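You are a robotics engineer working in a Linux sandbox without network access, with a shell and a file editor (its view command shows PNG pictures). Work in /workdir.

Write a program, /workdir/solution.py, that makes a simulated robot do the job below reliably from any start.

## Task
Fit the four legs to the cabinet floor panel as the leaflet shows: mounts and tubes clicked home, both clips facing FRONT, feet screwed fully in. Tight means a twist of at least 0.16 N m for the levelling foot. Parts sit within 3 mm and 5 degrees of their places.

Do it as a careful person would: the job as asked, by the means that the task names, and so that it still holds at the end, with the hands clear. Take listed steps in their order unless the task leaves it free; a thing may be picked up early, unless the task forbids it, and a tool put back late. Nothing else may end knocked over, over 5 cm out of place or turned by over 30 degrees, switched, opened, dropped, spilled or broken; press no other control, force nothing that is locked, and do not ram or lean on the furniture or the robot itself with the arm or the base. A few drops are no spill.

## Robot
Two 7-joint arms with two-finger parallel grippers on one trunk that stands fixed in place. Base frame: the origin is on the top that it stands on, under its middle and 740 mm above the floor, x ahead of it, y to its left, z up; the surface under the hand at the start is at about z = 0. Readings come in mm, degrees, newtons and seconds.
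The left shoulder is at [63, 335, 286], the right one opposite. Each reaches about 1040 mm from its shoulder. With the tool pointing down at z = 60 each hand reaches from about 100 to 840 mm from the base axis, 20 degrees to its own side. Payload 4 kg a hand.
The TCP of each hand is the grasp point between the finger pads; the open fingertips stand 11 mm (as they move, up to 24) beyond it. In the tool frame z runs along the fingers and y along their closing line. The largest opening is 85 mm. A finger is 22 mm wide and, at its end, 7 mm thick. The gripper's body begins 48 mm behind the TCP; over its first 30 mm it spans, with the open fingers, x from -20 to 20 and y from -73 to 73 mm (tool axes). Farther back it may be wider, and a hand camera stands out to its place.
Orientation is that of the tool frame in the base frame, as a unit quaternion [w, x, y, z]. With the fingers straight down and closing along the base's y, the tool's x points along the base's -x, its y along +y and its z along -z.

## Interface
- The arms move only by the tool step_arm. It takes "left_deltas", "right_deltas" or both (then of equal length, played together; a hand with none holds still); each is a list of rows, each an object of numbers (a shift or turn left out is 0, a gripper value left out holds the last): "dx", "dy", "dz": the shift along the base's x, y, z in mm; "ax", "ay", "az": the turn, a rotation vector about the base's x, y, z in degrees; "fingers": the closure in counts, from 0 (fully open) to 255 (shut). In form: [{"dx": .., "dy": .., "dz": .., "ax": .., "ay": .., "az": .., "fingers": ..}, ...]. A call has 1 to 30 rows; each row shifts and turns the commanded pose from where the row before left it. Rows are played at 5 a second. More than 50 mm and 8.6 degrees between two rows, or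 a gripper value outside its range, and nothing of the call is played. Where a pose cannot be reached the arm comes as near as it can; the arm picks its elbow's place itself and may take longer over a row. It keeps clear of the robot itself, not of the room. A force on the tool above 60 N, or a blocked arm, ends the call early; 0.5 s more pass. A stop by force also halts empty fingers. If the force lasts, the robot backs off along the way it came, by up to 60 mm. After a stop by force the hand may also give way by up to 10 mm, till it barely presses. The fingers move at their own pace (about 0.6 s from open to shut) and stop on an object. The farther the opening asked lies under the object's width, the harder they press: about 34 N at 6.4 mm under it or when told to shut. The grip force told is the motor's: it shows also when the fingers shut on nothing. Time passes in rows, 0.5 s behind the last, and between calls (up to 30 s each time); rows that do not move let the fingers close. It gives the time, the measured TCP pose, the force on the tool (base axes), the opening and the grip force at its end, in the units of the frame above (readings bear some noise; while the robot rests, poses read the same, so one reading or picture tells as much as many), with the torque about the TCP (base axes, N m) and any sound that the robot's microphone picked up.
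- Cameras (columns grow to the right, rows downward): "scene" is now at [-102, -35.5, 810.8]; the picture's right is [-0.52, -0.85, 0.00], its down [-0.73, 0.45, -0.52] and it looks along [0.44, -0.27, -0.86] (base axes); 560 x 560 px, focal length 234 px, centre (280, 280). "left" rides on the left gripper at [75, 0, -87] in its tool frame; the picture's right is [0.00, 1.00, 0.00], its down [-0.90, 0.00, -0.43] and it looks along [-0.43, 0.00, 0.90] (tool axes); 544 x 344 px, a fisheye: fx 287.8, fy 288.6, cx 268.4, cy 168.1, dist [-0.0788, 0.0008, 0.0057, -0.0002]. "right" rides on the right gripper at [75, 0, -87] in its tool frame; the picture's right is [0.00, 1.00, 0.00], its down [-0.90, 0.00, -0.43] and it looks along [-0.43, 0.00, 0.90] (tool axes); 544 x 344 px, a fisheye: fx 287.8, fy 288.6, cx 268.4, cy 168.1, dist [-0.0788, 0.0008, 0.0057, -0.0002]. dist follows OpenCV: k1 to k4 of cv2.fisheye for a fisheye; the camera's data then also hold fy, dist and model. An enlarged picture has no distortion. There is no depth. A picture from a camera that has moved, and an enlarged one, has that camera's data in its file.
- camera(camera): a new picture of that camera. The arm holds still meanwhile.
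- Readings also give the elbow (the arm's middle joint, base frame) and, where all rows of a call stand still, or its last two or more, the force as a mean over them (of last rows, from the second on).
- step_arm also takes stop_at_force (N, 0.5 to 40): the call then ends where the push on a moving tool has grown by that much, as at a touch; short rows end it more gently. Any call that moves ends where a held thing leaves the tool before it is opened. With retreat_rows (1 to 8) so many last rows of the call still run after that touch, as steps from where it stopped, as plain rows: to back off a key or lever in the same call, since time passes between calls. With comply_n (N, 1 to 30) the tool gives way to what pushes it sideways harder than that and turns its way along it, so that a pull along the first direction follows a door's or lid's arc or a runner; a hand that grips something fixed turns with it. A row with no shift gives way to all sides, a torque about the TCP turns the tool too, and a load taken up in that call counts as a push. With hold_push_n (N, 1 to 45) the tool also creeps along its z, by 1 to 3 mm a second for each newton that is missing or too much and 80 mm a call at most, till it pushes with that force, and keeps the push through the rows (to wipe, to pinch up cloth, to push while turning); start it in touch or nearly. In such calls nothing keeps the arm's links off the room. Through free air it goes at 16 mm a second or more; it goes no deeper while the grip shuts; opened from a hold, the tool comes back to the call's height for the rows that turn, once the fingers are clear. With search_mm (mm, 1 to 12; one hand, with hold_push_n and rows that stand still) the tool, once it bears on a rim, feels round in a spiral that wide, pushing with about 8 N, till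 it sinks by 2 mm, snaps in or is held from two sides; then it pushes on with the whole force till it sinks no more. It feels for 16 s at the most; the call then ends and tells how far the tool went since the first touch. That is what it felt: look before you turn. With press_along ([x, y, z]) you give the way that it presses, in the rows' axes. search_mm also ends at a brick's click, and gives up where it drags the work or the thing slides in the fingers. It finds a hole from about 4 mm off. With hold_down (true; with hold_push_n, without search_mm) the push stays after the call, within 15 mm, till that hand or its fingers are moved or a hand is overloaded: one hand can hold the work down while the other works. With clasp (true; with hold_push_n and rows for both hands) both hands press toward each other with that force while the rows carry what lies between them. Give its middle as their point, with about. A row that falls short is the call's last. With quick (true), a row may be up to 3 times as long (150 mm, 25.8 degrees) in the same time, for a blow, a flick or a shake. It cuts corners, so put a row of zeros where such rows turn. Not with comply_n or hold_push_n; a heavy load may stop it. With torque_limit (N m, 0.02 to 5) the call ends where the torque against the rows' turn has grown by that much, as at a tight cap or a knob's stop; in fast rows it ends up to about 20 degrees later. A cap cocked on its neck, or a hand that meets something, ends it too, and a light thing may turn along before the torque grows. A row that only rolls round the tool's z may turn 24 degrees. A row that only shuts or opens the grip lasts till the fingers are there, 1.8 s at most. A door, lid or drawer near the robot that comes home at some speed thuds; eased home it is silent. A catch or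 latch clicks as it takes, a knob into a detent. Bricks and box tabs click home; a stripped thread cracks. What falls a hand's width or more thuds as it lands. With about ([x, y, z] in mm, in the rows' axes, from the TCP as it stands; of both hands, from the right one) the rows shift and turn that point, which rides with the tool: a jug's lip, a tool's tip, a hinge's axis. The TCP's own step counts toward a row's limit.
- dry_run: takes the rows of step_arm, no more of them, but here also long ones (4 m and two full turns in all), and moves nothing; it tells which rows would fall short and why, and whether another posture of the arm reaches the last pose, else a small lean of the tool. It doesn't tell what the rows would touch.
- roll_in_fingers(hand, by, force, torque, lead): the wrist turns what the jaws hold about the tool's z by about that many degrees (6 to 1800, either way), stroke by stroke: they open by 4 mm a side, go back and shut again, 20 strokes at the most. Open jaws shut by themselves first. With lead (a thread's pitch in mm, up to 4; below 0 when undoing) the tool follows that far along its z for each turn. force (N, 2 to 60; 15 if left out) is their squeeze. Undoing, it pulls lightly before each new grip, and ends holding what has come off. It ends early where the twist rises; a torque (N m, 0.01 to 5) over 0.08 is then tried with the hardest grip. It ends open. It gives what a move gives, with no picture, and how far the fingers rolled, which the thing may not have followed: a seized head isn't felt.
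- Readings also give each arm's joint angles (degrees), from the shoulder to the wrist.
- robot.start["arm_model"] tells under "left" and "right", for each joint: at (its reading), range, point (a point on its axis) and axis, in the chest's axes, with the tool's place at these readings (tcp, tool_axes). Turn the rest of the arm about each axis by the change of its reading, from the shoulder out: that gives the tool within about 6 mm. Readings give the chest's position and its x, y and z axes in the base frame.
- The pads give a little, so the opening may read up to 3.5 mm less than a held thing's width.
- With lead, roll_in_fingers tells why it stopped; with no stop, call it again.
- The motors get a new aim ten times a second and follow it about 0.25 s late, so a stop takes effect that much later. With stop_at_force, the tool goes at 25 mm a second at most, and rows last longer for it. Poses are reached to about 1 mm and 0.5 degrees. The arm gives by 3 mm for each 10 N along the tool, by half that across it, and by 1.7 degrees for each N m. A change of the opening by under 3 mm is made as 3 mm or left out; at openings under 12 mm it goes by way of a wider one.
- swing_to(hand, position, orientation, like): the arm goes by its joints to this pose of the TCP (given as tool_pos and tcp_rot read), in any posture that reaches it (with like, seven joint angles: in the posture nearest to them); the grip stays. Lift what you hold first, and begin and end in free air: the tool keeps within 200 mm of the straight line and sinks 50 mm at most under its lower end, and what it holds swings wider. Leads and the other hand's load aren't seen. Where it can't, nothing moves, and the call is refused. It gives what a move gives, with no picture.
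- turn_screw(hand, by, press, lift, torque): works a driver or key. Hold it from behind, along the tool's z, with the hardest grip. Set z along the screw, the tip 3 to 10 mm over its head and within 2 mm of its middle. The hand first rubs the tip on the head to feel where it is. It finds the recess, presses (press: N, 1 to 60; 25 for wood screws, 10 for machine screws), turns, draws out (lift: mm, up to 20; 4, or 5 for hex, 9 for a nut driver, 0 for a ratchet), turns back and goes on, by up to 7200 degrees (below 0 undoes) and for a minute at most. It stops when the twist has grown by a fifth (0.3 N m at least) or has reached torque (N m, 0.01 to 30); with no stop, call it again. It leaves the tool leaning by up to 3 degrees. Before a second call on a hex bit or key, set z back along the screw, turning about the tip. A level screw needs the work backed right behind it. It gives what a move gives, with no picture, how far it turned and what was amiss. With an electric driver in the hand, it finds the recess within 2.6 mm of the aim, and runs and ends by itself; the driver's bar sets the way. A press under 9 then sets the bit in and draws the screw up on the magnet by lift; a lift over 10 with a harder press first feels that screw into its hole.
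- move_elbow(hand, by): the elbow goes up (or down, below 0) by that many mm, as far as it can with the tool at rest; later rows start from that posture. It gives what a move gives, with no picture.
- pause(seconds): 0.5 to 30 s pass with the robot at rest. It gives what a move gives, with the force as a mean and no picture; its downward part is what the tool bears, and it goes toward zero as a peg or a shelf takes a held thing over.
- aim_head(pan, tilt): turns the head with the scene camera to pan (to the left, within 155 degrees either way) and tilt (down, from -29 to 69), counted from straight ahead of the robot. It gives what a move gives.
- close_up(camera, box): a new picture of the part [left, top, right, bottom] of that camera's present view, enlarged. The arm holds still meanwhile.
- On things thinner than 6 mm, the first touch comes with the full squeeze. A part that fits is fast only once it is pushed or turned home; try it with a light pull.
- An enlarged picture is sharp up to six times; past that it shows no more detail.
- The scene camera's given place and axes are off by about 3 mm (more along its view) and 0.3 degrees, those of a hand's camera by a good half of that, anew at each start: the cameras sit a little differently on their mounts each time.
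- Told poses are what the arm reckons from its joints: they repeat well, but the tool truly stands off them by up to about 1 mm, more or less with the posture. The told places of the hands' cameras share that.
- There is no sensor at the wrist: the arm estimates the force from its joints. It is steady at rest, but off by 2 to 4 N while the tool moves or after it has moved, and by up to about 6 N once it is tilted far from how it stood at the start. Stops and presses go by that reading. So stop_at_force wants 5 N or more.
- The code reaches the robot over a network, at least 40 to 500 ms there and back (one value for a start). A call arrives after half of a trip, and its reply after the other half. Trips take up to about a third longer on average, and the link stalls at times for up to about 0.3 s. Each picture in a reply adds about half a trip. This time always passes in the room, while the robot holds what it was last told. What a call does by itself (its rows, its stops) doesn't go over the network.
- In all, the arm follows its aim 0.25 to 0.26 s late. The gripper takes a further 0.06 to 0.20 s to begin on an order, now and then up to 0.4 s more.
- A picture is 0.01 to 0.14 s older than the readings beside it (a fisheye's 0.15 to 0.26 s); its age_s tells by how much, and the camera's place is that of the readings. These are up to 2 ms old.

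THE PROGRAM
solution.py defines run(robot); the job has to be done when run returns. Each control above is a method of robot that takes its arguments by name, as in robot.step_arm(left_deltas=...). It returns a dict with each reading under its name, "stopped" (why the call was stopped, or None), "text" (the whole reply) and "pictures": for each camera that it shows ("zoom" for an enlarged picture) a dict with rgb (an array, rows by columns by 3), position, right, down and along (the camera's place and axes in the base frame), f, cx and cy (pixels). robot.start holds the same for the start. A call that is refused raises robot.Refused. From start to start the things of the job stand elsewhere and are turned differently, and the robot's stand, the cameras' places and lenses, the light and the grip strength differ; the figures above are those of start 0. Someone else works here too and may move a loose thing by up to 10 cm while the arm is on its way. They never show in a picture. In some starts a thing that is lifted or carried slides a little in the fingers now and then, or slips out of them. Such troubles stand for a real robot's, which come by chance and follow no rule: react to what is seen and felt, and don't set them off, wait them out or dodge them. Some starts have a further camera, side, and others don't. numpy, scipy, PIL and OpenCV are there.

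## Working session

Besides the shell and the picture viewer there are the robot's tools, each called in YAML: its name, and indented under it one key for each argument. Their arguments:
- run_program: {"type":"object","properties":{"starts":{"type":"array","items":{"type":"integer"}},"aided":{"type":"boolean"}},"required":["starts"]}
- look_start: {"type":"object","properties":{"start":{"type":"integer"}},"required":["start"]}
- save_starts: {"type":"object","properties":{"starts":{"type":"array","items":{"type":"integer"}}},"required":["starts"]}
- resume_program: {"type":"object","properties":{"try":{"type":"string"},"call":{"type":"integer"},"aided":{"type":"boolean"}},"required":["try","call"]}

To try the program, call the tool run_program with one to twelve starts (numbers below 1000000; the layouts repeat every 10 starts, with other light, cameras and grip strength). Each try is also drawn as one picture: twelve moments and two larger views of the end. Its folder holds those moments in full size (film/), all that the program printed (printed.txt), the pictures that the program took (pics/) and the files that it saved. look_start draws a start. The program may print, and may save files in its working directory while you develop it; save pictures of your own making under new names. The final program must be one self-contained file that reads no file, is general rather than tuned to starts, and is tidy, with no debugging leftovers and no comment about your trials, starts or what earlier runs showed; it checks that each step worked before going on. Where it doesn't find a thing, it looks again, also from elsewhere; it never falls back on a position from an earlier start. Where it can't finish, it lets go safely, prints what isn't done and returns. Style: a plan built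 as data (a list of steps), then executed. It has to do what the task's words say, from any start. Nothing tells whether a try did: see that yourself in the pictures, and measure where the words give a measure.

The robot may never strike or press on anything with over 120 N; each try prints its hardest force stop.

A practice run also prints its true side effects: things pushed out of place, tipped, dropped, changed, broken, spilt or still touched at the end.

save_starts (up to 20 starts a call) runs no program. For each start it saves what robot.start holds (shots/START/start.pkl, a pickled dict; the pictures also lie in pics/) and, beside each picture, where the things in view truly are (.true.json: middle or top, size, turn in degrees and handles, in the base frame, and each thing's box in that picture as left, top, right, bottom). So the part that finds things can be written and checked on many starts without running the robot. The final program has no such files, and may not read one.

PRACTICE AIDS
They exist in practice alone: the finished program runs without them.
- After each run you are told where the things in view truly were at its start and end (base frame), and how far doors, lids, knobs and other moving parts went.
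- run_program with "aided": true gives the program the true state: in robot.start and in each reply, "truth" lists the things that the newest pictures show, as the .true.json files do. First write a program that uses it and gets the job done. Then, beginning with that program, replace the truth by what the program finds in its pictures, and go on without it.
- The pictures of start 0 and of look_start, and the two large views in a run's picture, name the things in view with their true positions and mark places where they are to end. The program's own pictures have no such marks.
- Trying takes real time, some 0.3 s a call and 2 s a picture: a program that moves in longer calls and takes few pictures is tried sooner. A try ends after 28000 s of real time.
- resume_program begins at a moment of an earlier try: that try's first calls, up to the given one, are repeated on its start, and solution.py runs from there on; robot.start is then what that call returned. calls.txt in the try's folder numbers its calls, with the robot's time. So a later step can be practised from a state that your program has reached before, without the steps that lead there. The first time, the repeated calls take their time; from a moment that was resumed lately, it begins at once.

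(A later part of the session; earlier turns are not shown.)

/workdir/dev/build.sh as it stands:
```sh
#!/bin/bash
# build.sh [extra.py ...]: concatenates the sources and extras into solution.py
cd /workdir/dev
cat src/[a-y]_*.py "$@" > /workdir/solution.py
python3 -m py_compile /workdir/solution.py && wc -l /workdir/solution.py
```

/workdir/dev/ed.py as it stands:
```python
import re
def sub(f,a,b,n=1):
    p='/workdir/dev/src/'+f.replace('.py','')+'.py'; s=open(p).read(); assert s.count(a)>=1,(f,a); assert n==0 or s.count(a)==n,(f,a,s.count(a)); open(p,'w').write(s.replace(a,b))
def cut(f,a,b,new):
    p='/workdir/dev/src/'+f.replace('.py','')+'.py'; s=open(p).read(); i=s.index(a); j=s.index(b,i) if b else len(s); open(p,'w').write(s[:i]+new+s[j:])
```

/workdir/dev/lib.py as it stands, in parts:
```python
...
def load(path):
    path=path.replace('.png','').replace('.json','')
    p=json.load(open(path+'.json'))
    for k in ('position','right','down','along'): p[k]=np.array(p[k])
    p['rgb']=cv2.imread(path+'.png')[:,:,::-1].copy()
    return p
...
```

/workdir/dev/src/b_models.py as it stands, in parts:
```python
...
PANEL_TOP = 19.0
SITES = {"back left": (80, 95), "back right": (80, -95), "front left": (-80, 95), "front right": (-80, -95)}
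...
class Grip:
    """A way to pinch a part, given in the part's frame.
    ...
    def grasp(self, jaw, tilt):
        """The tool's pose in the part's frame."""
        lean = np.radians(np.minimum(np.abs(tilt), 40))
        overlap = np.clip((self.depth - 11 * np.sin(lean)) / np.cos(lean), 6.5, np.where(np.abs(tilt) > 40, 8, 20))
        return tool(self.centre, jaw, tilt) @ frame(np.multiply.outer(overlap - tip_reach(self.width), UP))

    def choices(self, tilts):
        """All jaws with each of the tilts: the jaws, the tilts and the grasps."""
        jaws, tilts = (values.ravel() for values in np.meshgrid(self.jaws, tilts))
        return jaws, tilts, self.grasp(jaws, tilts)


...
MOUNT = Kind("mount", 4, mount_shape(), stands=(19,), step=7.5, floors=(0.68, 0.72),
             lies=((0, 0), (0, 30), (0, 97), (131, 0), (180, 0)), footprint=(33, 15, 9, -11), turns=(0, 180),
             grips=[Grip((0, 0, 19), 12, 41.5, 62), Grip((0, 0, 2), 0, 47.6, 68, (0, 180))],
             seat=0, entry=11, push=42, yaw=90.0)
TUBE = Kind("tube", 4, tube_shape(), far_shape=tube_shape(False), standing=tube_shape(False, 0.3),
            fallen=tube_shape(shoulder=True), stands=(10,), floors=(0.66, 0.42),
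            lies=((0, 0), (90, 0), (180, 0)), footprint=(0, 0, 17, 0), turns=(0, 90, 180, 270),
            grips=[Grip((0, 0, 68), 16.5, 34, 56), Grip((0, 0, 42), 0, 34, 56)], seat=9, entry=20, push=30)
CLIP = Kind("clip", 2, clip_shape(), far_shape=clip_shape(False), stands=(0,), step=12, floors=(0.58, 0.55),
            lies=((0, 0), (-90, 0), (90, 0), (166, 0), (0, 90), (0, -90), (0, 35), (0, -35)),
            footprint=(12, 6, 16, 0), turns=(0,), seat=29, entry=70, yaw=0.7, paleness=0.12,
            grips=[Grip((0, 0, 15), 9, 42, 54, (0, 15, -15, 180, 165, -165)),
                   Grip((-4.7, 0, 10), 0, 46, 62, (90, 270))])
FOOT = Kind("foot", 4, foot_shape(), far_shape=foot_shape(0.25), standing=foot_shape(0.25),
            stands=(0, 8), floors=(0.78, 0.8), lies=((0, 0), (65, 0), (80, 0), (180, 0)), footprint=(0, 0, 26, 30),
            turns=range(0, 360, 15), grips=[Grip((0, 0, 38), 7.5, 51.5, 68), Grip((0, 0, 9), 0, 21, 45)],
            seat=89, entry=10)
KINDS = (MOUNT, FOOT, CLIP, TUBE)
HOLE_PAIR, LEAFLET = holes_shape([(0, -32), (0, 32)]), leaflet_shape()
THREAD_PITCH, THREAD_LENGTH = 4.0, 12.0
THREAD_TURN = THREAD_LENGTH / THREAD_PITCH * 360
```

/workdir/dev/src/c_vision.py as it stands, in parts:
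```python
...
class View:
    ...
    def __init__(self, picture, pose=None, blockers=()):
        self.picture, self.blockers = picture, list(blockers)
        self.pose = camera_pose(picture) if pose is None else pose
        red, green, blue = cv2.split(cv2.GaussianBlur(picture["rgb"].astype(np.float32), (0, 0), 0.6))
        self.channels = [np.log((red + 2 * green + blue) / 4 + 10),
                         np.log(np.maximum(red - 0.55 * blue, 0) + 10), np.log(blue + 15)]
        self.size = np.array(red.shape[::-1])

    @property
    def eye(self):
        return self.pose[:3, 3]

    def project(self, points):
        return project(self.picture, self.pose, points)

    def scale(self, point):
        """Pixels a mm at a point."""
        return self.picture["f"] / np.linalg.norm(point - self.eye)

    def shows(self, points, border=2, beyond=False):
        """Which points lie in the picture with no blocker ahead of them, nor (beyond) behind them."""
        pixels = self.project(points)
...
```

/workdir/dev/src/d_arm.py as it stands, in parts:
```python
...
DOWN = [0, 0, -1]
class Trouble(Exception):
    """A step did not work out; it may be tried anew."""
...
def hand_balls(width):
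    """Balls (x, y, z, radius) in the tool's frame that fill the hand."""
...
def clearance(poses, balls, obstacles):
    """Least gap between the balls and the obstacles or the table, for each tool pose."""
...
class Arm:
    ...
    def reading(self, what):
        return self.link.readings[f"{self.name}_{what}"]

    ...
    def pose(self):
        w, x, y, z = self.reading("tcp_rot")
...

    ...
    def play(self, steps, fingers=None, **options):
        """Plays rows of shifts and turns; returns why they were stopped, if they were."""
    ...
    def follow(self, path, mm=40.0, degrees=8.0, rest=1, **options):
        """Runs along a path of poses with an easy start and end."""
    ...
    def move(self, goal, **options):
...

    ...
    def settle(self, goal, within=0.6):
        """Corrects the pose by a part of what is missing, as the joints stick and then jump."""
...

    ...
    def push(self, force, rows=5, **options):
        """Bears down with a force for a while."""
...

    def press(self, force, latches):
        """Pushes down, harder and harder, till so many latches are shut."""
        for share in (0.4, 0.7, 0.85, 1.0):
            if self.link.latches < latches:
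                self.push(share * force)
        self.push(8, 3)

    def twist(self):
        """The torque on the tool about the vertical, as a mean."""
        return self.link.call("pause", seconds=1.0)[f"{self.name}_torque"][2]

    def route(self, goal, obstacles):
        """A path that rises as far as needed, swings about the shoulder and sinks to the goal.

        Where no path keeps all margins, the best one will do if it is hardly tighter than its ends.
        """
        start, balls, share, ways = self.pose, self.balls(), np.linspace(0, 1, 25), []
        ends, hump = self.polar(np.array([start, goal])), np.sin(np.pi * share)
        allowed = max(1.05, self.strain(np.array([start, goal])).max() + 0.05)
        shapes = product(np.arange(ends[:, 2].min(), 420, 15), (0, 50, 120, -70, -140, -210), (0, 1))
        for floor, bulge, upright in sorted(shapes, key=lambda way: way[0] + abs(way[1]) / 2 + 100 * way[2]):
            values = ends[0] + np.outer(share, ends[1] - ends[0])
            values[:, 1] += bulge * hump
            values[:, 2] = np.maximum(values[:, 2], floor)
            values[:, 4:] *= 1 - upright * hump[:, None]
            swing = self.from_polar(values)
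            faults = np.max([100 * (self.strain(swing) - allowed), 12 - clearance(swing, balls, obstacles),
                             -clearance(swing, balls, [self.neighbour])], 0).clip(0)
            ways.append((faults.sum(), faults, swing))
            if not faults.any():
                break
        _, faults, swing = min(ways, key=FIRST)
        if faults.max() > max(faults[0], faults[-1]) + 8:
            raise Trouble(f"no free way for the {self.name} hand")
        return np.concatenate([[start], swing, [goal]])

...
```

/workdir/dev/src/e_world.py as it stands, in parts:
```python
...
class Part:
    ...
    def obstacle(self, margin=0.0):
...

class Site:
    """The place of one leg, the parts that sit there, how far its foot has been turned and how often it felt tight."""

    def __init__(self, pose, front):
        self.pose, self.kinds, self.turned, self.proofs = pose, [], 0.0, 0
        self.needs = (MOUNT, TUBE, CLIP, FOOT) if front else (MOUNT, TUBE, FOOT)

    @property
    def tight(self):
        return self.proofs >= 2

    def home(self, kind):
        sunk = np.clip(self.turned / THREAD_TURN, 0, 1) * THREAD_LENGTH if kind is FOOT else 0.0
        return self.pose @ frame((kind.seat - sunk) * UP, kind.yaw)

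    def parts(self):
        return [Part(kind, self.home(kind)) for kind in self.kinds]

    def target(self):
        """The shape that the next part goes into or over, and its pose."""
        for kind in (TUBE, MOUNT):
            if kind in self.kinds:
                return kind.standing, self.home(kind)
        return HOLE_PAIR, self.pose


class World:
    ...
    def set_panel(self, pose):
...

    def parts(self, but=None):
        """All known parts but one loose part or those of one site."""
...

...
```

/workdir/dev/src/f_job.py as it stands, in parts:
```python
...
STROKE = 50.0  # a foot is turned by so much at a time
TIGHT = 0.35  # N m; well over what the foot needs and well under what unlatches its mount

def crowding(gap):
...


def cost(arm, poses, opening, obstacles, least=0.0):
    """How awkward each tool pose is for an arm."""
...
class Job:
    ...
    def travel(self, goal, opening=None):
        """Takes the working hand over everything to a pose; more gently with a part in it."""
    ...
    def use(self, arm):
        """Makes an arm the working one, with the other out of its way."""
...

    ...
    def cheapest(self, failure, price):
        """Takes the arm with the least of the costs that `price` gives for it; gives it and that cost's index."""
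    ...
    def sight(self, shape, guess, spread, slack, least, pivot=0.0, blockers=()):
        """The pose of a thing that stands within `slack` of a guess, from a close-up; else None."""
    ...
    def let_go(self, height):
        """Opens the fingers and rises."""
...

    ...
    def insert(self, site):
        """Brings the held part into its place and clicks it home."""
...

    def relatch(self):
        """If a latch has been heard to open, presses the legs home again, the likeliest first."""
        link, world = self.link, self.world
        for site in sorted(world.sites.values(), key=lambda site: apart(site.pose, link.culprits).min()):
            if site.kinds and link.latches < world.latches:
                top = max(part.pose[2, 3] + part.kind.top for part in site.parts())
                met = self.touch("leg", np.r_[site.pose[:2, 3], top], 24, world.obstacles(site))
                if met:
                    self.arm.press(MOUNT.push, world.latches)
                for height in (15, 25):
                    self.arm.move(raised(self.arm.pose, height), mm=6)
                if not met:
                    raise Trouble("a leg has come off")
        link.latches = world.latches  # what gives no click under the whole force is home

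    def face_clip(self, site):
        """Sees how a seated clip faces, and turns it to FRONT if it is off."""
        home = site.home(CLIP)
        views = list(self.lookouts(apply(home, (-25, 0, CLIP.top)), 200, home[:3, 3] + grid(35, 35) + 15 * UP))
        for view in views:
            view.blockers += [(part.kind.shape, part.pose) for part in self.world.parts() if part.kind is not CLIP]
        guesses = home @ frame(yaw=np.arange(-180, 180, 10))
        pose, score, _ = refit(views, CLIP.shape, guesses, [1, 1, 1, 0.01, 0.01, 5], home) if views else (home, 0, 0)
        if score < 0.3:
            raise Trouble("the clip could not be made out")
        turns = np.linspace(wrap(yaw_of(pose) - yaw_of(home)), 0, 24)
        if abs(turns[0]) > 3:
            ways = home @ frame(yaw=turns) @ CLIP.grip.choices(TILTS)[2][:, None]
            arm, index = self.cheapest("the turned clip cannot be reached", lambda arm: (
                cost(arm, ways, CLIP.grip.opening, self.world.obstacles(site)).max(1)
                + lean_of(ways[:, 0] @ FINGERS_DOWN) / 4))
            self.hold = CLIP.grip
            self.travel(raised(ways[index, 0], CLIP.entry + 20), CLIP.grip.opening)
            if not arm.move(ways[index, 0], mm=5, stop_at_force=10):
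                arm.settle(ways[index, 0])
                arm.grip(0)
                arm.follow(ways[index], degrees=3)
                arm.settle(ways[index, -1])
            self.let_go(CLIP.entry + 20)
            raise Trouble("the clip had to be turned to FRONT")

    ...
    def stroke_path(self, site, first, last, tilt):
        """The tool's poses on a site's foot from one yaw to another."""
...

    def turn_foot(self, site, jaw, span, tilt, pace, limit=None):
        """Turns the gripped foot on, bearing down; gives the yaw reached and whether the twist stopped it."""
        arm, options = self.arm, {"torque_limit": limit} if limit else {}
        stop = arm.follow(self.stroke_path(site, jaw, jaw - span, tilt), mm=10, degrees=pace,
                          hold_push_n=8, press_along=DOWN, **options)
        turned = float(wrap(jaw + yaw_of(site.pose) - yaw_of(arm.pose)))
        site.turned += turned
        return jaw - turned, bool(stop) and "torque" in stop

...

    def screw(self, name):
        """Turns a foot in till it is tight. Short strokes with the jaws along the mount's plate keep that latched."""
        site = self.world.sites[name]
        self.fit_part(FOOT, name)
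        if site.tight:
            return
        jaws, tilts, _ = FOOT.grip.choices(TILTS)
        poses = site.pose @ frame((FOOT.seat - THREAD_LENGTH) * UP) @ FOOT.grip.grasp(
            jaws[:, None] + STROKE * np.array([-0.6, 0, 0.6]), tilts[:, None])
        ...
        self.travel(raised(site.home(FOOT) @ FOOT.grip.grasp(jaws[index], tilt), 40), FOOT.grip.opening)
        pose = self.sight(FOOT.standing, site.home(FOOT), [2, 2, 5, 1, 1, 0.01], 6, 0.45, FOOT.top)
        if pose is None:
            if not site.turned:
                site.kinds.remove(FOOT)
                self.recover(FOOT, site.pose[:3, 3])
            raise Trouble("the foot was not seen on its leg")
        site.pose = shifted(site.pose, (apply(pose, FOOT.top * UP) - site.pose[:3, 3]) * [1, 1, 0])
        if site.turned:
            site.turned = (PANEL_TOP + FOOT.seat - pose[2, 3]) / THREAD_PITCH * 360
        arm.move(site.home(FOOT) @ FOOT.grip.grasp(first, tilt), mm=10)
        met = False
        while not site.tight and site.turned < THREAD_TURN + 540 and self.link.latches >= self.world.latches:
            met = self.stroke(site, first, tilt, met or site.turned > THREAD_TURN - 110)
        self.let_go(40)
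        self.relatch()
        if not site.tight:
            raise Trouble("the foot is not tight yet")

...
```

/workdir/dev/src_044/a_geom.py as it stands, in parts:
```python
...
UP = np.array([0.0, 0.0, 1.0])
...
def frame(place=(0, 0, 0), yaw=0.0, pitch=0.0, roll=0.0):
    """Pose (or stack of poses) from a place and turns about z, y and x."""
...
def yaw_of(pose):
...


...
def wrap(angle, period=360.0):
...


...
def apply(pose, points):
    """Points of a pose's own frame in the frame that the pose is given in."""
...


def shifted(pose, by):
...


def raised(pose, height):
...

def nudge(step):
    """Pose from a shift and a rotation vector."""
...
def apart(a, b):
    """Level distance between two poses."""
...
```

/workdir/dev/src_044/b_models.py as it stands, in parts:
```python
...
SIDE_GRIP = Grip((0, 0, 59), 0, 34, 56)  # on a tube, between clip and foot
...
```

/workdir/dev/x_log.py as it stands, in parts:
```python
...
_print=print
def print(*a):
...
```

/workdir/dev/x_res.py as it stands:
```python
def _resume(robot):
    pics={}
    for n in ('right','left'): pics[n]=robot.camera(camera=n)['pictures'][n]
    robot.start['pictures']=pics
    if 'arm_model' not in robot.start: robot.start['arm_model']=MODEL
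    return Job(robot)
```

```bash
cd /workdir/dev; grep -n "SIDE_GRIP" src_044/*.py | head -3; cat > x_tmp.py <<'E'

def _tt(job,tag):
    _print(tag,job.link.latches,*[ '%s %d %d %d y%d t%d|'%(t['name'][-4:],*t['centre'],t['yaw'],t['tilt']) for t in job.link.readings['truth'] if t['name'][-4:] in('ount','tube') and abs(t['centre'][0]-247)<9 and t['centre'][1]<-300],job.arm.pose[:3,3],job.arm.reading('ft_force'))
def _run(robot):
    job=_resume(robot); job.arm=arm=job.arms[1]; w=job.world
    for a in job.arms: a.calibrated=True
    job.arms[0].parked=True
    arm.move(raised(arm.pose,30),mm=6)
    w.set_panel(frame((326,-229,19))); w.leaflet=frame((508,-229,0)); w.missing=lambda k:0
    for n,k in zip(SITES,('mtf','mtf','mtcf','mtcf')): w.sites[n].kinds=[dict(m=MOUNT,t=TUBE,c=CLIP,f=FOOT)[x] for x in k]; w.sites[n].turned=1085
    site=w.sites['front right']; site.turned=550; site.pose=frame((246,-323.8,19)); _print(list(SITES))
    kind,grip=TUBE,SIDE_GRIP
    jaws, tilts, grasps = grip.choices(np.arange(-70, 71, 5))
    ways = (site.home(kind) @ grasps)[:, None] @ frame(np.outer([-110, -70, -35, 0], UP))
    obstacles = w.obstacles()
    arm, index = job.cheapest("the unlatched leg cannot be reached", lambda arm: (
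        cost(arm, ways, grip.opening, obstacles, -3).max(1) + abs(tilts) / 10))
    job.travel(ways[index, 0], grip.opening)
    _print(arm.name,jaws[index],tilts[index],arm.move(ways[index, -1], mm=6, stop_at_force=8))
    arm.settle(ways[index, -1]); arm.grip(0); _tt(job,arm.width)
    for f in (12,21,25,30,36): 
        arm.push(f); _tt(job,f)
        if job.link.latches>0: return
E
grep -h "^SIDE_GRIP" src_044/*.py >> x_tmp.py; ./build.sh x_model.py x_res.py x_log.py x_tmp.py
```

```text
src_044/b_models.py:287:SIDE_GRIP = Grip((0, 0, 59), 0, 34, 56)  # on a tube, between clip and foot
src_044/f_job.py:489:        kind, grip = (TUBE, SIDE_GRIP) if TUBE in site.kinds else (MOUNT, MOUNT.grip)
2038 /workdir/solution.py
```

resume_program:
  try: "runs/050_start13"
  call: 1087
  aided: true

```text
start 13: the program ran to its end; ended at 2020 s after 14 calls; force stops 0; side effects: cl leg is still touched; cl foot is still touched; picture: runs/056_start13/film.png
truly, at the start (base frame, mm): toe kick clip middle [368.0, 25.0, 14.0], turned -92.0 degrees; toe kick clip middle [479.0, 79.0, 14.0], turned -83.0 degrees; leg mount middle [260.0, 24.0, 28.0], turned 14.0 degrees; leg tube middle [439.0, -442.0, 55.0], turned -88.0 degrees; levelling foot middle [118.0, -430.0, 22.0], turned 83.0 degrees; leg mount middle [240.0, 102.0, 28.0], turned 14.0 degrees; leg tube middle [359.0, -445.0, 55.0], turned -88.0 degrees; levelling foot middle [571.0, -541.0, 22.0], turned 175.0 degrees; leg mount middle [149.0, -4.0, 28.0], turned 14.0 degrees; leg tube middle [279.0, -448.0, 55.0], turned -88.0 degrees; levelling foot middle [99.0, -525.0, 22.0], turned 123.0 degrees; leg mount middle [129.0, 73.0, 28.0], turned 14.0 degrees; leg tube middle [199.0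, -450.0, 55.0], turned -88.0 degrees; levelling foot middle [425.0, -565.0, 22.0], turned -26.0 degrees; leaflet middle [604.0, -230.0, 133.0], turned -90.0 degrees; drilled block middle [320.0, -486.0, 15.0], turned -88.0 degrees
truly, at the end (base frame, mm): toe kick clip middle [241.0, -327.0, 63.0], turned -89.0 degrees; toe kick clip middle [241.0, -135.0, 62.0], turned -90.0 degrees; leg mount middle [247.0, -325.0, 30.0], turned -90.0 degrees; leg tube middle [406.0, -134.0, 73.0], turned -93.0 degrees; levelling foot middle [246.0, -329.0, 126.0], turned -44.0 degrees; leg mount middle [406.0, -325.0, 28.0], turned -90.0 degrees; leg tube middle [406.0, -325.0, 73.0], turned -92.0 degrees; levelling foot middle [406.0, -134.0, 119.0], turned -142.0 degrees; leg mount middle [406.0, -134.0, 28.0], turned -91.0 degrees; leg tube middle [246.0, -135.0, 73.0], turned -2.0 degrees; levelling foot middle [246.0, -135.0, 119.0], turned -117.0 degrees; leg mount middle [246.0, -135.0, 28.0], turned 90.0 degrees; leg tube middle [246.0, -327.0, 75.0], turned 0.0 degrees; levelling foot middle [406.0, -325.0, 119.0], turned 3.0 degrees; cabinet floor panel middle [321.0, -230.0, 10.0], turned -90.0 degrees; drilled block middle [320.0, -486.0, 15.0], turned -88.0 degrees
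['back left', 'back right', 'front left', 'front right']
left 240 -30 None
33.4 0 ount 246 -325 31 y-90 t3| tube 245 -327 76 y0 t4| [ 250.6 -316.7  104.3] [1.6, 1.8, 0.1]
12 0 ount 246 -325 30 y-90 t3| tube 245 -327 75 y0 t3| [ 250.8 -316.6  103.8] [1.1, 7.6, 11.2]
21 0 ount 246 -325 30 y-90 t3| tube 245 -327 75 y0 t3| [ 251.2 -316.3  103.4] [0.3, 12.9, 20.8]
25 0 ount 247 -325 30 y-90 t3| tube 246 -327 75 y0 t3| [ 251.5 -316.1  103.1] [-0.2, 14.9, 25.1]
30 0 ount 247 -325 30 y-90 t2| tube 246 -327 75 y0 t2| [ 252.1 -316.4  103. ] [-0.3, 18.7, 31.0]
36 0 ount 247 -325 30 y-90 t2| tube 246 -327 75 y0 t2| [ 252.5 -316.5  102.7] [-0.7, 21.6, 36.1]
sim 2020 real 18 calls 12
```

```bash
cd /workdir/dev; sed -i 's/    for f in (12,21,25,30,36): /    for f in (12,12,21,21,25,25,30,30,36,36): /; s/arm.push(f); _tt/arm.push(f,8,comply_n=2); _tt/; s/np.arange(-70, 71, 5)/np.r_[-70:-39:5,40:71:5]/' x_tmp.py;  ./build.sh x_model.py x_res.py x_log.py x_tmp.py
```

```text
2038 /workdir/solution.py
```

resume_program:
  try: "runs/050_start13"
  call: 1087
  aided: true

```text
start 13: the program ran to its end; ended at 2021 s after 14 calls; force stops 0; side effects: cl leg is still touched; picture: runs/057_start13/film.png
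truly, at the start (base frame, mm): toe kick clip middle [368.0, 25.0, 14.0], turned -92.0 degrees; toe kick clip middle [479.0, 79.0, 14.0], turned -83.0 degrees; leg mount middle [260.0, 24.0, 28.0], turned 14.0 degrees; leg tube middle [439.0, -442.0, 55.0], turned -88.0 degrees; levelling foot middle [118.0, -430.0, 22.0], turned 83.0 degrees; leg mount middle [240.0, 102.0, 28.0], turned 14.0 degrees; leg tube middle [359.0, -445.0, 55.0], turned -88.0 degrees; levelling foot middle [571.0, -541.0, 22.0], turned 175.0 degrees; leg mount middle [149.0, -4.0, 28.0], turned 14.0 degrees; leg tube middle [279.0, -448.0, 55.0], turned -88.0 degrees; levelling foot middle [99.0, -525.0, 22.0], turned 123.0 degrees; leg mount middle [129.0, 73.0, 28.0], turned 14.0 degrees; leg tube middle [199.0, -450.0, 55.0], turned -88.0 degrees; levelling foot middle [425.0, -565.0, 22.0], turned -26.0 degrees; leaflet middle [604.0, -230.0, 133.0], turned -90.0 degrees; drilled block middle [320.0, -486.0, 15.0], turned -88.0 degrees
truly, at the end (base frame, mm): toe kick clip middle [242.0, -324.0, 62.0], turned -90.0 degrees; toe kick clip middle [242.0, -134.0, 62.0], turned -90.0 degrees; leg mount middle [247.0, -324.0, 28.0], turned -91.0 degrees; leg tube middle [407.0, -134.0, 73.0], turned -93.0 degrees; levelling foot middle [247.0, -324.0, 124.0], turned -45.0 degrees; leg mount middle [407.0, -324.0, 28.0], turned -90.0 degrees; leg tube middle [407.0, -324.0, 73.0], turned -92.0 degrees; levelling foot middle [407.0, -134.0, 119.0], turned -142.0 degrees; leg mount middle [407.0, -134.0, 28.0], turned -91.0 degrees; leg tube middle [247.0, -134.0, 73.0], turned -2.0 degrees; levelling foot middle [247.0, -134.0, 119.0], turned -117.0 degrees; leg mount middle [247.0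, -134.0, 28.0], turned 90.0 degrees; leg tube middle [247.0, -324.0, 73.0], turned -1.0 degrees; levelling foot middle [407.0, -324.0, 119.0], turned 3.0 degrees; cabinet floor panel middle [322.0, -229.0, 10.0], turned -90.0 degrees; drilled block middle [320.0, -486.0, 15.0], turned -88.0 degrees
['back left', 'back right', 'front left', 'front right']
left 240 -40 None
33.4 0 ount 247 -324 29 y-91 t0| tube 246 -324 74 y-1 t0| [ 252.3 -313.8  100.5] [0.0, 1.5, -2.7]
12 0 ount 247 -324 29 y-91 t0| tube 247 -324 74 y-1 t0| [ 252.6 -313.5  100.1] [-0.4, 2.7, 12.5]
12 0 ount 247 -324 29 y-91 t0| tube 247 -324 74 y-1 t0| [ 252.6 -313.5  100.1] [-0.1, 3.0, 12.3]
21 1 ount 247 -324 28 y-91 t0| tube 247 -324 73 y-1 t0| [ 252.4 -313.4   99. ] [0.5, 3.0, 19.8]
sim 2020 real 16 calls 12 s
```

```bash
cd /workdir/dev; tail -3 /workdir/runs/050_start15/calls.txt; cat > x_tmp.py <<'E'

def _run(robot):
    job=_resume(robot); w=job.world
    for a in job.arms: a.calibrated=True; a.parked=True
    w.set_panel(frame((326,-130,19))); w.leaflet=frame((508,-130,0)); w.missing=lambda k:0
    for n,k in zip(SITES,('mtf','mtf','mtcf','mtcf')): w.sites[n].kinds=[dict(m=MOUNT,t=TUBE,c=CLIP,f=FOOT)[x] for x in k]; w.sites[n].turned=1085
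    for (name,site),arm in zip(w.sites.items(),(job.arms[0],job.arms[0],job.arms[1],job.arms[1])):
        job.use(arm); job.hold=FOOT.grip; job.link.latches=0
        job.travel(raised(site.home(FOOT) @ FOOT.grip.grasp(0, 0), 40), FOOT.grip.opening)
        pose = job.sight(FOOT.standing, site.home(FOOT), [2, 2, 5, 1, 1, 0.01], 6, 0.45, FOOT.top)
        site.pose = shifted(site.pose, (apply(pose, FOOT.top * UP) - site.pose[:3, 3]) * [1, 1, 0])
        g=site.home(FOOT) @ FOOT.grip.grasp(15,0); arm.move(g,mm=10)
        out={}
        for rep in range(3):
          for tag,opt in (('p8',dict(hold_push_n=8,press_along=DOWN)),('p8c',dict(hold_push_n=8,press_along=DOWN,comply_n=2)),('p3',dict(hold_push_n=3,press_along=DOWN)),('no',{})):
            if job.link.latches<0: break
            arm.move(nudge([0,0,0,0,0,8])@g@np.eye(4) if 0 else site.home(FOOT) @ FOOT.grip.grasp(23,0)); arm.settle(site.home(FOOT) @ FOOT.grip.grasp(23,0)); arm.move(g,degrees=1); base=arm.reading('torque')[2]; arm.settle(g); arm.grip(0)
            n=len(job.link.sounds); top=-9
            for i in range(16):
                arm.play([[0,0,0,0,0,-0.35],[0]*6],**opt)
                if len(job.link.sounds)>n: break
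                top=max(top,arm.reading('torque')[2]-base); F=np.hypot(*arm.reading('ft_force')[:2])
                if top>0.9: break
            out.setdefault(tag,[]).append('%s%.2f/%.0f'%('P' if len(job.link.sounds)>n else '',top,F))
            arm.play([[0,0,0,0,0,1],[0]*6],**opt); arm.twist(); arm.grip(61)
        _print(name,arm.name,job.link.latches,out)
        job.let_go(40)
E
./build.sh x_model.py x_res.py x_log.py x_tmp.py
```

```text
1063 1951.9 s step_arm
1064 1957.8 s step_arm
1065 1960.2 s swing_to
2041 /workdir/solution.py
```

resume_program:
  try: "runs/050_start15"
  call: 1065
  aided: true

```text
start 15: the program ran to its end; ended at 2408 s after 339 calls; force stops 0; side effects: none; picture: runs/058_start15/film.png
truly, at the start (base frame, mm): toe kick clip middle [456.0, 72.0, 14.0], turned -113.0 degrees; toe kick clip middle [383.0, 143.0, 14.0], turned -86.0 degrees; leg mount middle [229.0, 88.0, 28.0], turned 1.0 degrees; leg tube middle [453.0, -359.0, 55.0], turned -91.0 degrees; levelling foot middle [575.0, -415.0, 22.0], turned 121.0 degrees; leg mount middle [228.0, 168.0, 28.0], turned 1.0 degrees; leg tube middle [373.0, -358.0, 55.0], turned -91.0 degrees; levelling foot middle [373.0, -480.0, 22.0], turned -106.0 degrees; leg mount middle [115.0, 87.0, 28.0], turned 1.0 degrees; leg tube middle [293.0, -356.0, 55.0], turned -91.0 degrees; levelling foot middle [138.0, -186.0, 22.0], turned 87.0 degrees; leg mount middle [114.0, 167.0, 28.0], turned 1.0 degrees; leg tube middle [213.0, -355.0, 55.0], turned -91.0 degrees; levelling foot middle [74.0, -455.0, 22.0], turned 129.0 degrees; cabinet floor panel middle [320.0, -130.0, 10.0], turned -90.0 degrees; leaflet middle [604.0, -130.0, 133.0], turned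 -90.0 degrees
truly, at the end (base frame, mm): toe kick clip middle [242.0, -36.0, 62.0], turned -90.0 degrees; toe kick clip middle [242.0, -226.0, 62.0], turned -90.0 degrees; leg mount middle [406.0, -36.0, 28.0], turned -91.0 degrees; leg tube middle [406.0, -226.0, 73.0], turned -93.0 degrees; levelling foot middle [246.0, -36.0, 118.0], turned 177.0 degrees; leg mount middle [406.0, -226.0, 28.0], turned -91.0 degrees; leg tube middle [246.0, -36.0, 73.0], turned -3.0 degrees; levelling foot middle [406.0, -226.0, 118.0], turned -61.0 degrees; leg mount middle [246.0, -36.0, 28.0], turned 89.0 degrees; leg tube middle [246.0, -226.0, 73.0], turned -3.0 degrees; levelling foot middle [246.0, -226.0, 118.0], turned 83.0 degrees; leg mount middle [246.0, -226.0, 28.0], turned 89.0 degrees; leg tube middle [406.0, -36.0, 73.0], turned -93.0 degrees; levelling foot middle [406.0, -36.0, 118.0], turned -38.0 degrees; cabinet floor panel middle [321.0, -131.0, 10.0], turned -90.0 degrees; drilled block middle [333.0, -397.0, 15.0], turned -91.0 degrees
back left right -1 {'p8': ['P0.76/3'], 'p8c': ['0.36/1'], 'p3': ['P0.76/4']}
back right right -1 {'p8': ['0.92/2'], 'p8c': ['0.55/2'], 'p3': ['P0.47/5']}
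front left left -1 {'p8': ['P0.15/4', '0.93/4', 'P0.70/2'], 'p8c': ['0.60/1', '0.65/2'], 'p3': ['P0.85/3', '1.03/3'], 'no': ['0.99/1', '0.94/3']}
front right left -1 {'p8': ['P0.85/6']}
sim 2408 real 295 calls 337 pspppspspp
```

```bash
cd /workdir/dev; cp -r src src_050; cat > e1.py <<'E'
import sys; sys.path.insert(0,'/workdir/dev')
from ed import *
cut('f_job','    def relatch(self):','    def face_clip(self, site):','''    def press_home(self, site):
        """Grips a leg by its tube, from the side if it bears a foot, or by its bare mount, and presses it down."""
        kind = TUBE if TUBE in site.kinds else MOUNT
        grip = SIDE_GRIP if FOOT in site.kinds else kind.grip
        jaws, tilts, grasps = grip.choices(np.arange(-70, 71, 5))
        ways = (site.home(kind) @ grasps)[:, None] @ frame(np.outer([-110, -70, -35, 0], UP))
        others = self.world.obstacles(site)
        own = [part.obstacle() for part in site.parts() if part.kind is not kind] + self.world.robot
        pinching = crowding(clearance(ways[:, -1], hand_balls(grip.width), own))
        variety = np.random.default_rng(site.presses).uniform(0, 2 * min(site.presses, 3), len(ways))
        site.presses += 1
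        arm, index = self.cheapest("the unlatched leg cannot be reached", lambda arm: (
            cost(arm, ways, grip.opening, others + own).max(1) + pinching + abs(tilts) / 15 + variety))
        self.travel(ways[index, 0], grip.opening)
        if not arm.move(ways[index, -1], mm=6, stop_at_force=8):
            arm.settle(ways[index, -1])
            arm.grip(0)
            if abs(arm.width - grip.width) < 3:
                arm.press(0.85 * MOUNT.push, self.world.latches, comply_n=2)
            arm.grip(grip.opening)
        arm.move(ways[index, 0], mm=12)

    def relatch(self):
        """If a latch has been heard to open, presses the legs home again, the likeliest first."""
        link, world = self.link, self.world
        sites = sorted((site for site in world.sites.values() if site.kinds),
                       key=lambda site: apart(site.pose, link.culprits).min())
        for site in sites[:1] + sites:
            if link.latches < world.latches:
                with suppress(Trouble):
                    self.press_home(site)
        if link.latches < world.latches:
            raise Trouble("a leg is not latched")

''')
cut('f_job','    def turn_foot(self','    def screw(self, name):','''    def turn_foot(self, site, jaw, span, tilt, pace, limit):
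        """Turns the gripped foot on, bearing down; gives the angle turned and whether the twist stopped it."""
        stop = self.arm.follow(self.stroke_path(site, jaw, jaw - span, tilt), mm=10, degrees=pace,
                               hold_push_n=8, press_along=DOWN, torque_limit=limit)
        turned = float(wrap(jaw + yaw_of(site.pose) - yaw_of(self.arm.pose)))
        site.turned += turned
        return turned, bool(stop) and "torque" in stop

    def turn_back(self, site, jaw, first, tilt):
        """Takes the open hand back to where a stroke begins."""
        path = self.stroke_path(site, jaw, first, tilt)
        self.arm.follow(np.concatenate([[self.arm.pose], path[1:]]))
        self.arm.settle(path[-1])

    def run_in(self, site, first, tilt):
        """One quick stroke with a light grip; tells whether the foot ran freely."""
        self.arm.grip(FOOT.grip.width - 4)
        turned, met = self.turn_foot(site, first, STROKE, tilt, 8, TIGHT + 0.05)
        self.arm.grip(FOOT.grip.width + 9)
        self.turn_back(site, first - turned, first, tilt)
        return not met

    def idle_twist(self, site, first, tilt):
        """What the twist reads while the open hand turns the foot's way."""
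        twists = []
        for pose in self.stroke_path(site, first, first - 36, tilt)[1:]:
            self.arm.move(pose, degrees=2)
            twists.append(self.arm.twist)
        self.turn_back(site, first - 36, first, tilt)
        return np.mean(twists)

    def tighten(self, site, first, tilt, idle):
        """One slow stroke with a firm grip. The foot is tight if it stays put under the full twist, time after time."""
        arm, jaw, stalls = self.arm, first, 0
        arm.grip(0)
        arm.push(8, comply_n=2)
        for _ in range(12):
            if jaw > first - STROKE + 8 and stalls < 3 and self.link.latches >= self.world.latches:
                turned, met = self.turn_foot(site, jaw, 8.5, tilt, 0.3, max(idle + TIGHT - arm.twist, 0.1))
                jaw, stalls = jaw - turned, stalls + 1 if met and turned < 0.6 else 0
        site.tight = stalls == 3 and site.turned > THREAD_TURN - 270
        arm.grip(FOOT.grip.width + 9)
        if not site.tight:
            self.turn_back(site, jaw, first, tilt)

''')
cut('f_job','''        if site.turned:
            site.turned = (PANEL''','        self.let_go(40)','''        seen = (PANEL_TOP + FOOT.seat - pose[2, 3]) / THREAD_PITCH * 360
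        if site.turned and abs(seen - site.turned) > 150:
            site.turned = seen + 60
        arm.move(site.home(FOOT) @ FOOT.grip.grasp(first, tilt), mm=10)
        arm.settle(site.home(FOOT) @ FOOT.grip.grasp(first, tilt))
        free, idle = True, None
        for _ in range(40):
            if site.tight or site.turned > THREAD_TURN + 360 or self.link.latches < self.world.latches:
                break
            if free and site.turned < THREAD_TURN - 110:
                free = self.run_in(site, first, tilt)
            else:
                idle = self.idle_twist(site, first, tilt) if idle is None else idle
                self.tighten(site, first, tilt, idle)
''')
sub('f_job','TIGHT = 0.35  #','TIGHT = 0.38  #')
sub('d_arm','''    def press(self, force, latches):''','''    def press(self, force, latches, **options):''')
sub('d_arm','''                self.push(share * force)
        self.push(8, 3)''','''                self.push(share * force, **options)
        self.push(8, 3, **options)''')
cut('d_arm','    def twist(self):','    def route(','''    @property
    def twist(self):
        """The torque on the tool about the vertical."""
        return self.reading("torque")[2]

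''')
cut('e_world','class Site:','    def home(self, kind):','''class Site:
    """The place of one leg, the parts that sit there, how far its foot has been turned and whether it is tight."""

    def __init__(self, pose, front):
        self.pose, self.kinds, self.turned, self.tight, self.presses = pose, [], 0.0, False, 0
        self.needs = (MOUNT, TUBE, CLIP, FOOT) if front else (MOUNT, TUBE, FOOT)

''')
sub('b_models','KINDS = (MOUNT, FOOT, CLIP, TUBE)\n','KINDS = (MOUNT, FOOT, CLIP, TUBE)\nSIDE_GRIP = Grip((0, 0, 59), 0, 34, 56)  # on a tube, between clip and foot\n')
E
python3 e1.py; sed -i "s/^_wrap(Job,'stroke'.*/_wrap(Job,'run_in',lambda j,r,s,*a:'%s turned %.0f'%(r,s.turned)); _wrap(Job,'tighten',lambda j,r,s,*a:'%s turned %.0f'%(s.tight,s.turned)); _wrap(Job,'idle_twist',lambda j,r,*a:'%.2f'%r); _wrap(Job,'press_home')/" x_log.py; ./build.sh; cat lib.py | head -40; ls /workdir/shots | head -30 | tr '\n' ' '
```

```text
1961 /workdir/solution.py
import glob,sys,json,time,os
import numpy as np, cv2
np.set_printoptions(suppress=True,precision=2,linewidth=200)
for f in sorted(glob.glob('/workdir/dev/src/[a-y]_*.py')):
    exec(compile(open(f).read(),f,'exec'))
def load(path):
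    path=path.replace('.png','').replace('.json','')
    p=json.load(open(path+'.json'))
    for k in ('position','right','down','along'): p[k]=np.array(p[k])
    p['rgb']=cv2.imread(path+'.png')[:,:,::-1].copy()
    return p
def overlay(view,items,size=540,crop=True,gamma=0.7,text=''):
    im=(255*(view.picture['rgb']/255.)**gamma).astype(np.uint8)
    E=[view.edges(s,p) for s,p in items]
    allp=np.vstack([e[1] for e in E]+[np.zeros((0,2))])
    if crop and len(allp)>3:
        c=(allp.max(0)+allp.min(0))/2; h=(allp.max(0)-allp.min(0)).max()*0.6
    else: c=view.size/2; h=view.size.max()/2
    k=size/(2*h); M=np.array([[k,0,size/2-k*c[0]],[0,k,size/2-k*c[1]]])
    out=cv2.warpAffine(im,M,(size,size),flags=cv2.INTER_CUBIC)
    for (rows,px,n) in E:
        for r,p in zip(rows,px):
            q=M@np.r_[p,1]
            cv2.circle(out,(int(q[0]*16),int(q[1]*16)),18,[(0,255,0),(255,0,0),(0,128,255)][int(r[9])],-1,cv2.LINE_AA,4)
    cv2.putText(out,text,(3,14),0,0.45,(255,255,0),1,cv2.LINE_AA)
    return out
def sheet(name,ims,cols=4):
    h=max(i.shape[0] for i in ims); w=max(i.shape[1] for i in ims)
    W=np.zeros((h*((len(ims)+cols-1)//cols),w*cols,3),np.uint8)
    for k,i in enumerate(ims): W[h*(k//cols):h*(k//cols)+i.shape[0],w*(k%cols):w*(k%cols)+i.shape[1]]=i
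    cv2.imwrite('/workdir/pics/'+name+'.png',W[:,:,::-1])
def show(T): return np.r_[T[:3,3],angles(T)]
import pickle
def loadv(f,load=False):
    d=pickle.load(open(f,'rb')); p=dict(d['picture']); p['rgb']=cv2.imdecode(d['jpg'],1)
    v=View(p,None,[(finger_shape(d['width']),d['tool'])]); v.pose=d['pose']; return v,d
def loadf(f):
    d=pickle.load(open(f,'rb')); vs=[]
    for v in d['views']:
        p=dict(v['picture']); p['rgb']=cv2.imdecode(v['jpg'],1)
0 1 2 3 4 5 6 7 8 9 
```

```bash
cd /workdir/dev; export OMP_NUM_THREADS=1; grep -n "twist\b" src/*.py | grep -v "^src/d_arm" | cut -c1-140; cat > t62.py <<'E'
from lib import *
class R:
    class Refused(Exception): pass
C={0:(320,-330),1:(370,-180),2:(370,-80),3:(320,-230),4:(270,-380),5:(320,-130),9:(270,-480)}
for s,c in C.items():
    r=R(); r.start=pickle.load(open(f'/workdir/shots/{s}/start.pkl','rb')); job=Job(r); w=job.world
    for a in job.arms: a.calibrated=True
    w.set_panel(frame((c[0]+6,c[1],19))); w.leaflet=frame((c[0]+188,c[1],0))
    out=[]
    for turned in (0,1085):
      for n,k in zip(SITES,('mtf','mtf','mtcf','mtcf')): w.sites[n].kinds=[dict(m=MOUNT,t=TUBE,c=CLIP,f=FOOT)[x] for x in k]; w.sites[n].turned=1085
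      for n,site in w.sites.items():
        site.turned=turned; kind=TUBE; grip=SIDE_GRIP
        jaws, tilts, grasps = grip.choices(np.arange(-70, 71, 5))
        ways = (site.home(kind) @ grasps)[:, None] @ frame(np.outer([-110, -70, -35, 0], UP))
        others = w.obstacles(site)
        own = [part.obstacle() for part in site.parts() if part.kind is not kind] + w.robot
        g=clearance(ways[:, -1], hand_balls(grip.width), own); pinching = crowding(g)
        cs=np.array([cost(a, ways, grip.opening, others + own).max(1) + pinching + abs(tilts) / 15 for a in job.arms])
        a,i=divmod(cs.argmin(),cs.shape[1])
        out.append('%s j%d t%d c%.0f g%.1f n%d'%('RL'[a],jaws[i],tilts[i],cs.min(),g[i],(cs<100).sum())); site.turned=1085
    print(s,' | '.join(out))
E
python3 t62.py
```

```text
src/f_job.py:599:        """Turns the gripped foot on, bearing down; gives the angle turned and whether the twist stopped it."""
src/f_job.py:620:    def idle_twist(self, site, first, tilt):
src/f_job.py:621:        """What the twist reads while the open hand turns the foot's way."""
src/f_job.py:625:            twists.append(self.arm.twist)
src/f_job.py:630:        """One slow stroke with a firm grip. The foot is tight if it stays put under the full twist, time after time."""
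src/f_job.py:636:                turned, met = self.turn_foot(site, jaw, 8.5, tilt, 0.3, max(idle + TIGHT - arm.twist, 0.1))
src/f_job.py:676:                idle = self.idle_twist(site, first, tilt) if idle is None else idle
0 R j90 t45 c4 g12.4 n291 | R j255 t45 c4 g12.4 n204 | L j240 t-30 c7 g1.6 n167 | R j330 t30 c7 g1.6 n128 | R j120 t50 c5 g7.1 n143 | R j270 t50 c5 g7.1 n101 | R j30 t40 c8 g0.9 n81 | R j30 t40 c8 g0.9 n68
1 R j120 t45 c4 g12.4 n340 | R j120 t45 c4 g12.4 n276 | R j30 t30 c7 g1.6 n243 | R j330 t30 c7 g1.6 n182 | L j60 t50 c5 g7.1 n164 | R j270 t50 c5 g7.1 n136 | L j30 t40 c8 g0.9 n80 | R j30 t40 c8 g0.9 n80
2 L j225 t45 c4 g12.4 n337 | R j270 t45 c4 g12.4 n306 | R j330 t30 c7 g1.6 n255 | R j330 t30 c7 g1.6 n202 | R j300 t50 c5 g7.1 n161 | R j120 t50 c5 g7.1 n147 | L j30 t40 c8 g0.9 n73 | L j30 t40 c8 g0.9 n77
3 R j105 t45 c4 g12.4 n310 | R j255 t45 c4 g12.4 n235 | R j330 t30 c7 g1.6 n177 | L j240 t-30 c7 g1.6 n140 | R j300 t50 c5 g7.1 n141 | R j270 t50 c5 g7.1 n114 | L j30 t40 c8 g0.9 n72 | R j30 t40 c8 g0.9 n73
4 R j90 t45 c4 g12.4 n227 | R j240 t45 c4 g12.4 n169 | L j240 t-30 c7 g1.6 n133 | R j315 t30 c7 g1.6 n104 | R j90 t50 c5 g7.1 n117 | R j60 t50 c5 g7.1 n85 | R j30 t40 c8 g0.9 n74 | R j330 t40 c8 g0.9 n59
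5 L j60 t45 c4 g12.4 n320 | R j270 t45 c4 g12.4 n272 | R j30 t30 c7 g1.6 n194 | L j240 t-30 c7 g1.6 n160 | R j300 t50 c5 g7.1 n135 | R j270 t50 c5 g7.1 n123 | L j30 t40 c8 g0.9 n62 | R j30 t40 c8 g0.9 n73
9 R j75 t45 c4 g12.4 n206 | R j60 t45 c4 g12.4 n163 | L j240 t-30 c7 g1.6 n110 | R j330 t30 c7 g1.6 n120 | R j90 t50 c5 g7.1 n110 | R j60 t50 c5 g7.1 n72 | R j330 t40 c8 g0.9 n65 | R j210 t40 c8 g0.9 n56
```

```bash
cd /workdir/dev; sed -n 108,194p src/b_models.py
```

```text
    shape.rim(rectangle(-12.55, 12.55, -12.55, 12.55), 28.5, mark=True, channel=GREY, sign=1)
    for x in (-32, 32):
        shape.cylinder(4.8, -11, 0, (x, 0), top=False)
        shape.rim(arc(4.1, (x, 0)), 5.7, mark=True, channel=GREY, sign=-1)
    return shape


def tube_shape(spigot=True, body=1.0, shoulder=False):
    """Origin under the spigot, x square to one of its sides; `body` weighs the outline."""
    shape = Shape(60, 80)
    shape.cylinder(16.9, 19.5, 88.8, weight=body)
    shape.rim(arc(11.3), 88.7, mark=True, channel=GREY, sign=1)
    shape.rim(arc(12.3), 89.8, mark=True, channel=GREY, sign=0)
    shape.rim(arc(16), 89.8, mark=True, channel=GREY, sign=0)
    if spigot:
        outline = rectangle(-11.9, 11.9, -11.9, 11.9, 1.5)
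        shape.solid(outline, 0.5, 20)
        for start, end in zip(outline[5:-1:6], outline[6::6]):
            shape.line(np.r_[start, 0.5], np.r_[end, 0.5], -UP, np.r_[unit(start + end), 0], weight=4.0)
        for corner in rectangle(-10.4, 10.4, -10.4, 10.4)[:4]:
            shape.cones.append((corner, 1.5, 0.5, 20, 2.0))
    for start, end in zip(arc(16.9), arc(16.9)[1:]) if shoulder else ():
        shape.line(np.r_[start, 19.5], np.r_[end, 19.5], np.r_[unit(start + end), 0], -UP, True, GREY, 0, 3.0)
    return shape


def clip_shape(near=True):
    """Origin under the middle of the ring, the plate toward -x; from afar it is just white."""
    shape = Shape(16, 70, BLUE, 0 if near else -1)
    for start in range(30, 330, 30):
        first, last = max(start - 2, 30), min(start + 32, 330)
        piece = np.vstack([arc(21, (0, 0), first, last, 2), arc(17.4, (0, 0), last, first, 1)])
        shape.solid(np.vstack([piece, piece[:1]]), 1.8, 17.4)
    shape.solid(rectangle(-24.5, -19, -8, 8), 1.8, 17.4)
    shape.prism(rectangle(-27.7, -24.6, -20.8, 20.8), 0.2, 27.7)
    ring = np.vstack([arc(21, (0, 0), 203, 330), arc(17.2, (0, 0), 330, 30), arc(21, (0, 0), 30, 157)])
    shape.rim(ring, 17.4, mark=True)
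    shape.rim(ring, 1.8, -1, mark=not near)
    for way in (-1, 1) if near else ():
        out = np.array([np.cos(np.radians(30)), way * np.sin(np.radians(30)), 0])
        for radius, side in ((21, out), (17.2, -out)):
            shape.line(radius * out + 1.8 * UP, radius * out + 17.4 * UP, way * np.cross(out, UP), side)
        for x, face in ((-24, 1), (-28.2, -1)):
            dot = np.c_[np.full(11, x), arc(1.9, (13.8 * way, 20.4), pieces=10)]
            for start, end in zip(dot[:-1], dot[1:]):
                shape.line(start, end, (face, 0, 0), unit(start + end - 2 * dot[:-1].mean(0)), True, GREY, 1, 3.0)
    return shape


def foot_shape(stem=1.0):
    """Origin under the stem; `stem` weighs its outline."""
    shape = Shape(38, 60)
    for radius, z0, z1 in ((8.75, 0, 4), (10.8, 3.8, 22), (15.8, 22, 32)):
        shape.cylinder(radius, z0, z1, weight=stem, top=False)
    shape.cylinder(25.3, 32.5, 43, weight=0.3)
    shape.rim(arc(18), 45, mark=True, channel=GREY, sign=-1, weight=2.0)
    return shape


def holes_shape(centres):
    shape = Shape(0, 10 * len(centres), GREY)
    for centre in centres:
        shape.rim(arc(5.2, centre), 0, mark=True)
    return shape


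def leaflet_shape():
    """The leaflet's face; origin in the middle of its lower edge, x toward its back."""
    shape = Shape(0, 80, BLUE, -1, 8.0)
    corners = np.array([[0, -210, 0], [140, -210, 265], [140, 210, 265], [0, 210, 0.0]])
    face = unit(np.array([-265.0, 0, 140]))
    for start, end in zip(corners, np.roll(corners, -1, 0)):
        shape.line(start, end, face, unit(np.cross(end - start, face)), mark=True)
    shape.solid(rectangle(0, 193, -210, 210), 0, 265)
    shape.solids[0] = np.vstack([shape.solids[0], np.r_[face, -0.3]])
    return shape


def finger_shape(width, margin=0.5):
    """The gripper at an opening, in the tool's frame."""
    shape = Shape()
    for y0, y1, x, z0, z1 in ((0, 8, 11.5, -18, tip_reach(width) + 0.5), (5, 16, 9, -12, 14),
                              (3, 32, 19, -60, -10), (-width, 0, 30, -100, -48)):
        shape.solid(rectangle(-x, x, width / 2 + y0, width / 2 + y1), z0, z1, -margin)
        shape.solid(rectangle(-x, x, -width / 2 - y1, -width / 2 - y0), z0, z1, -margin)
    return shape
```

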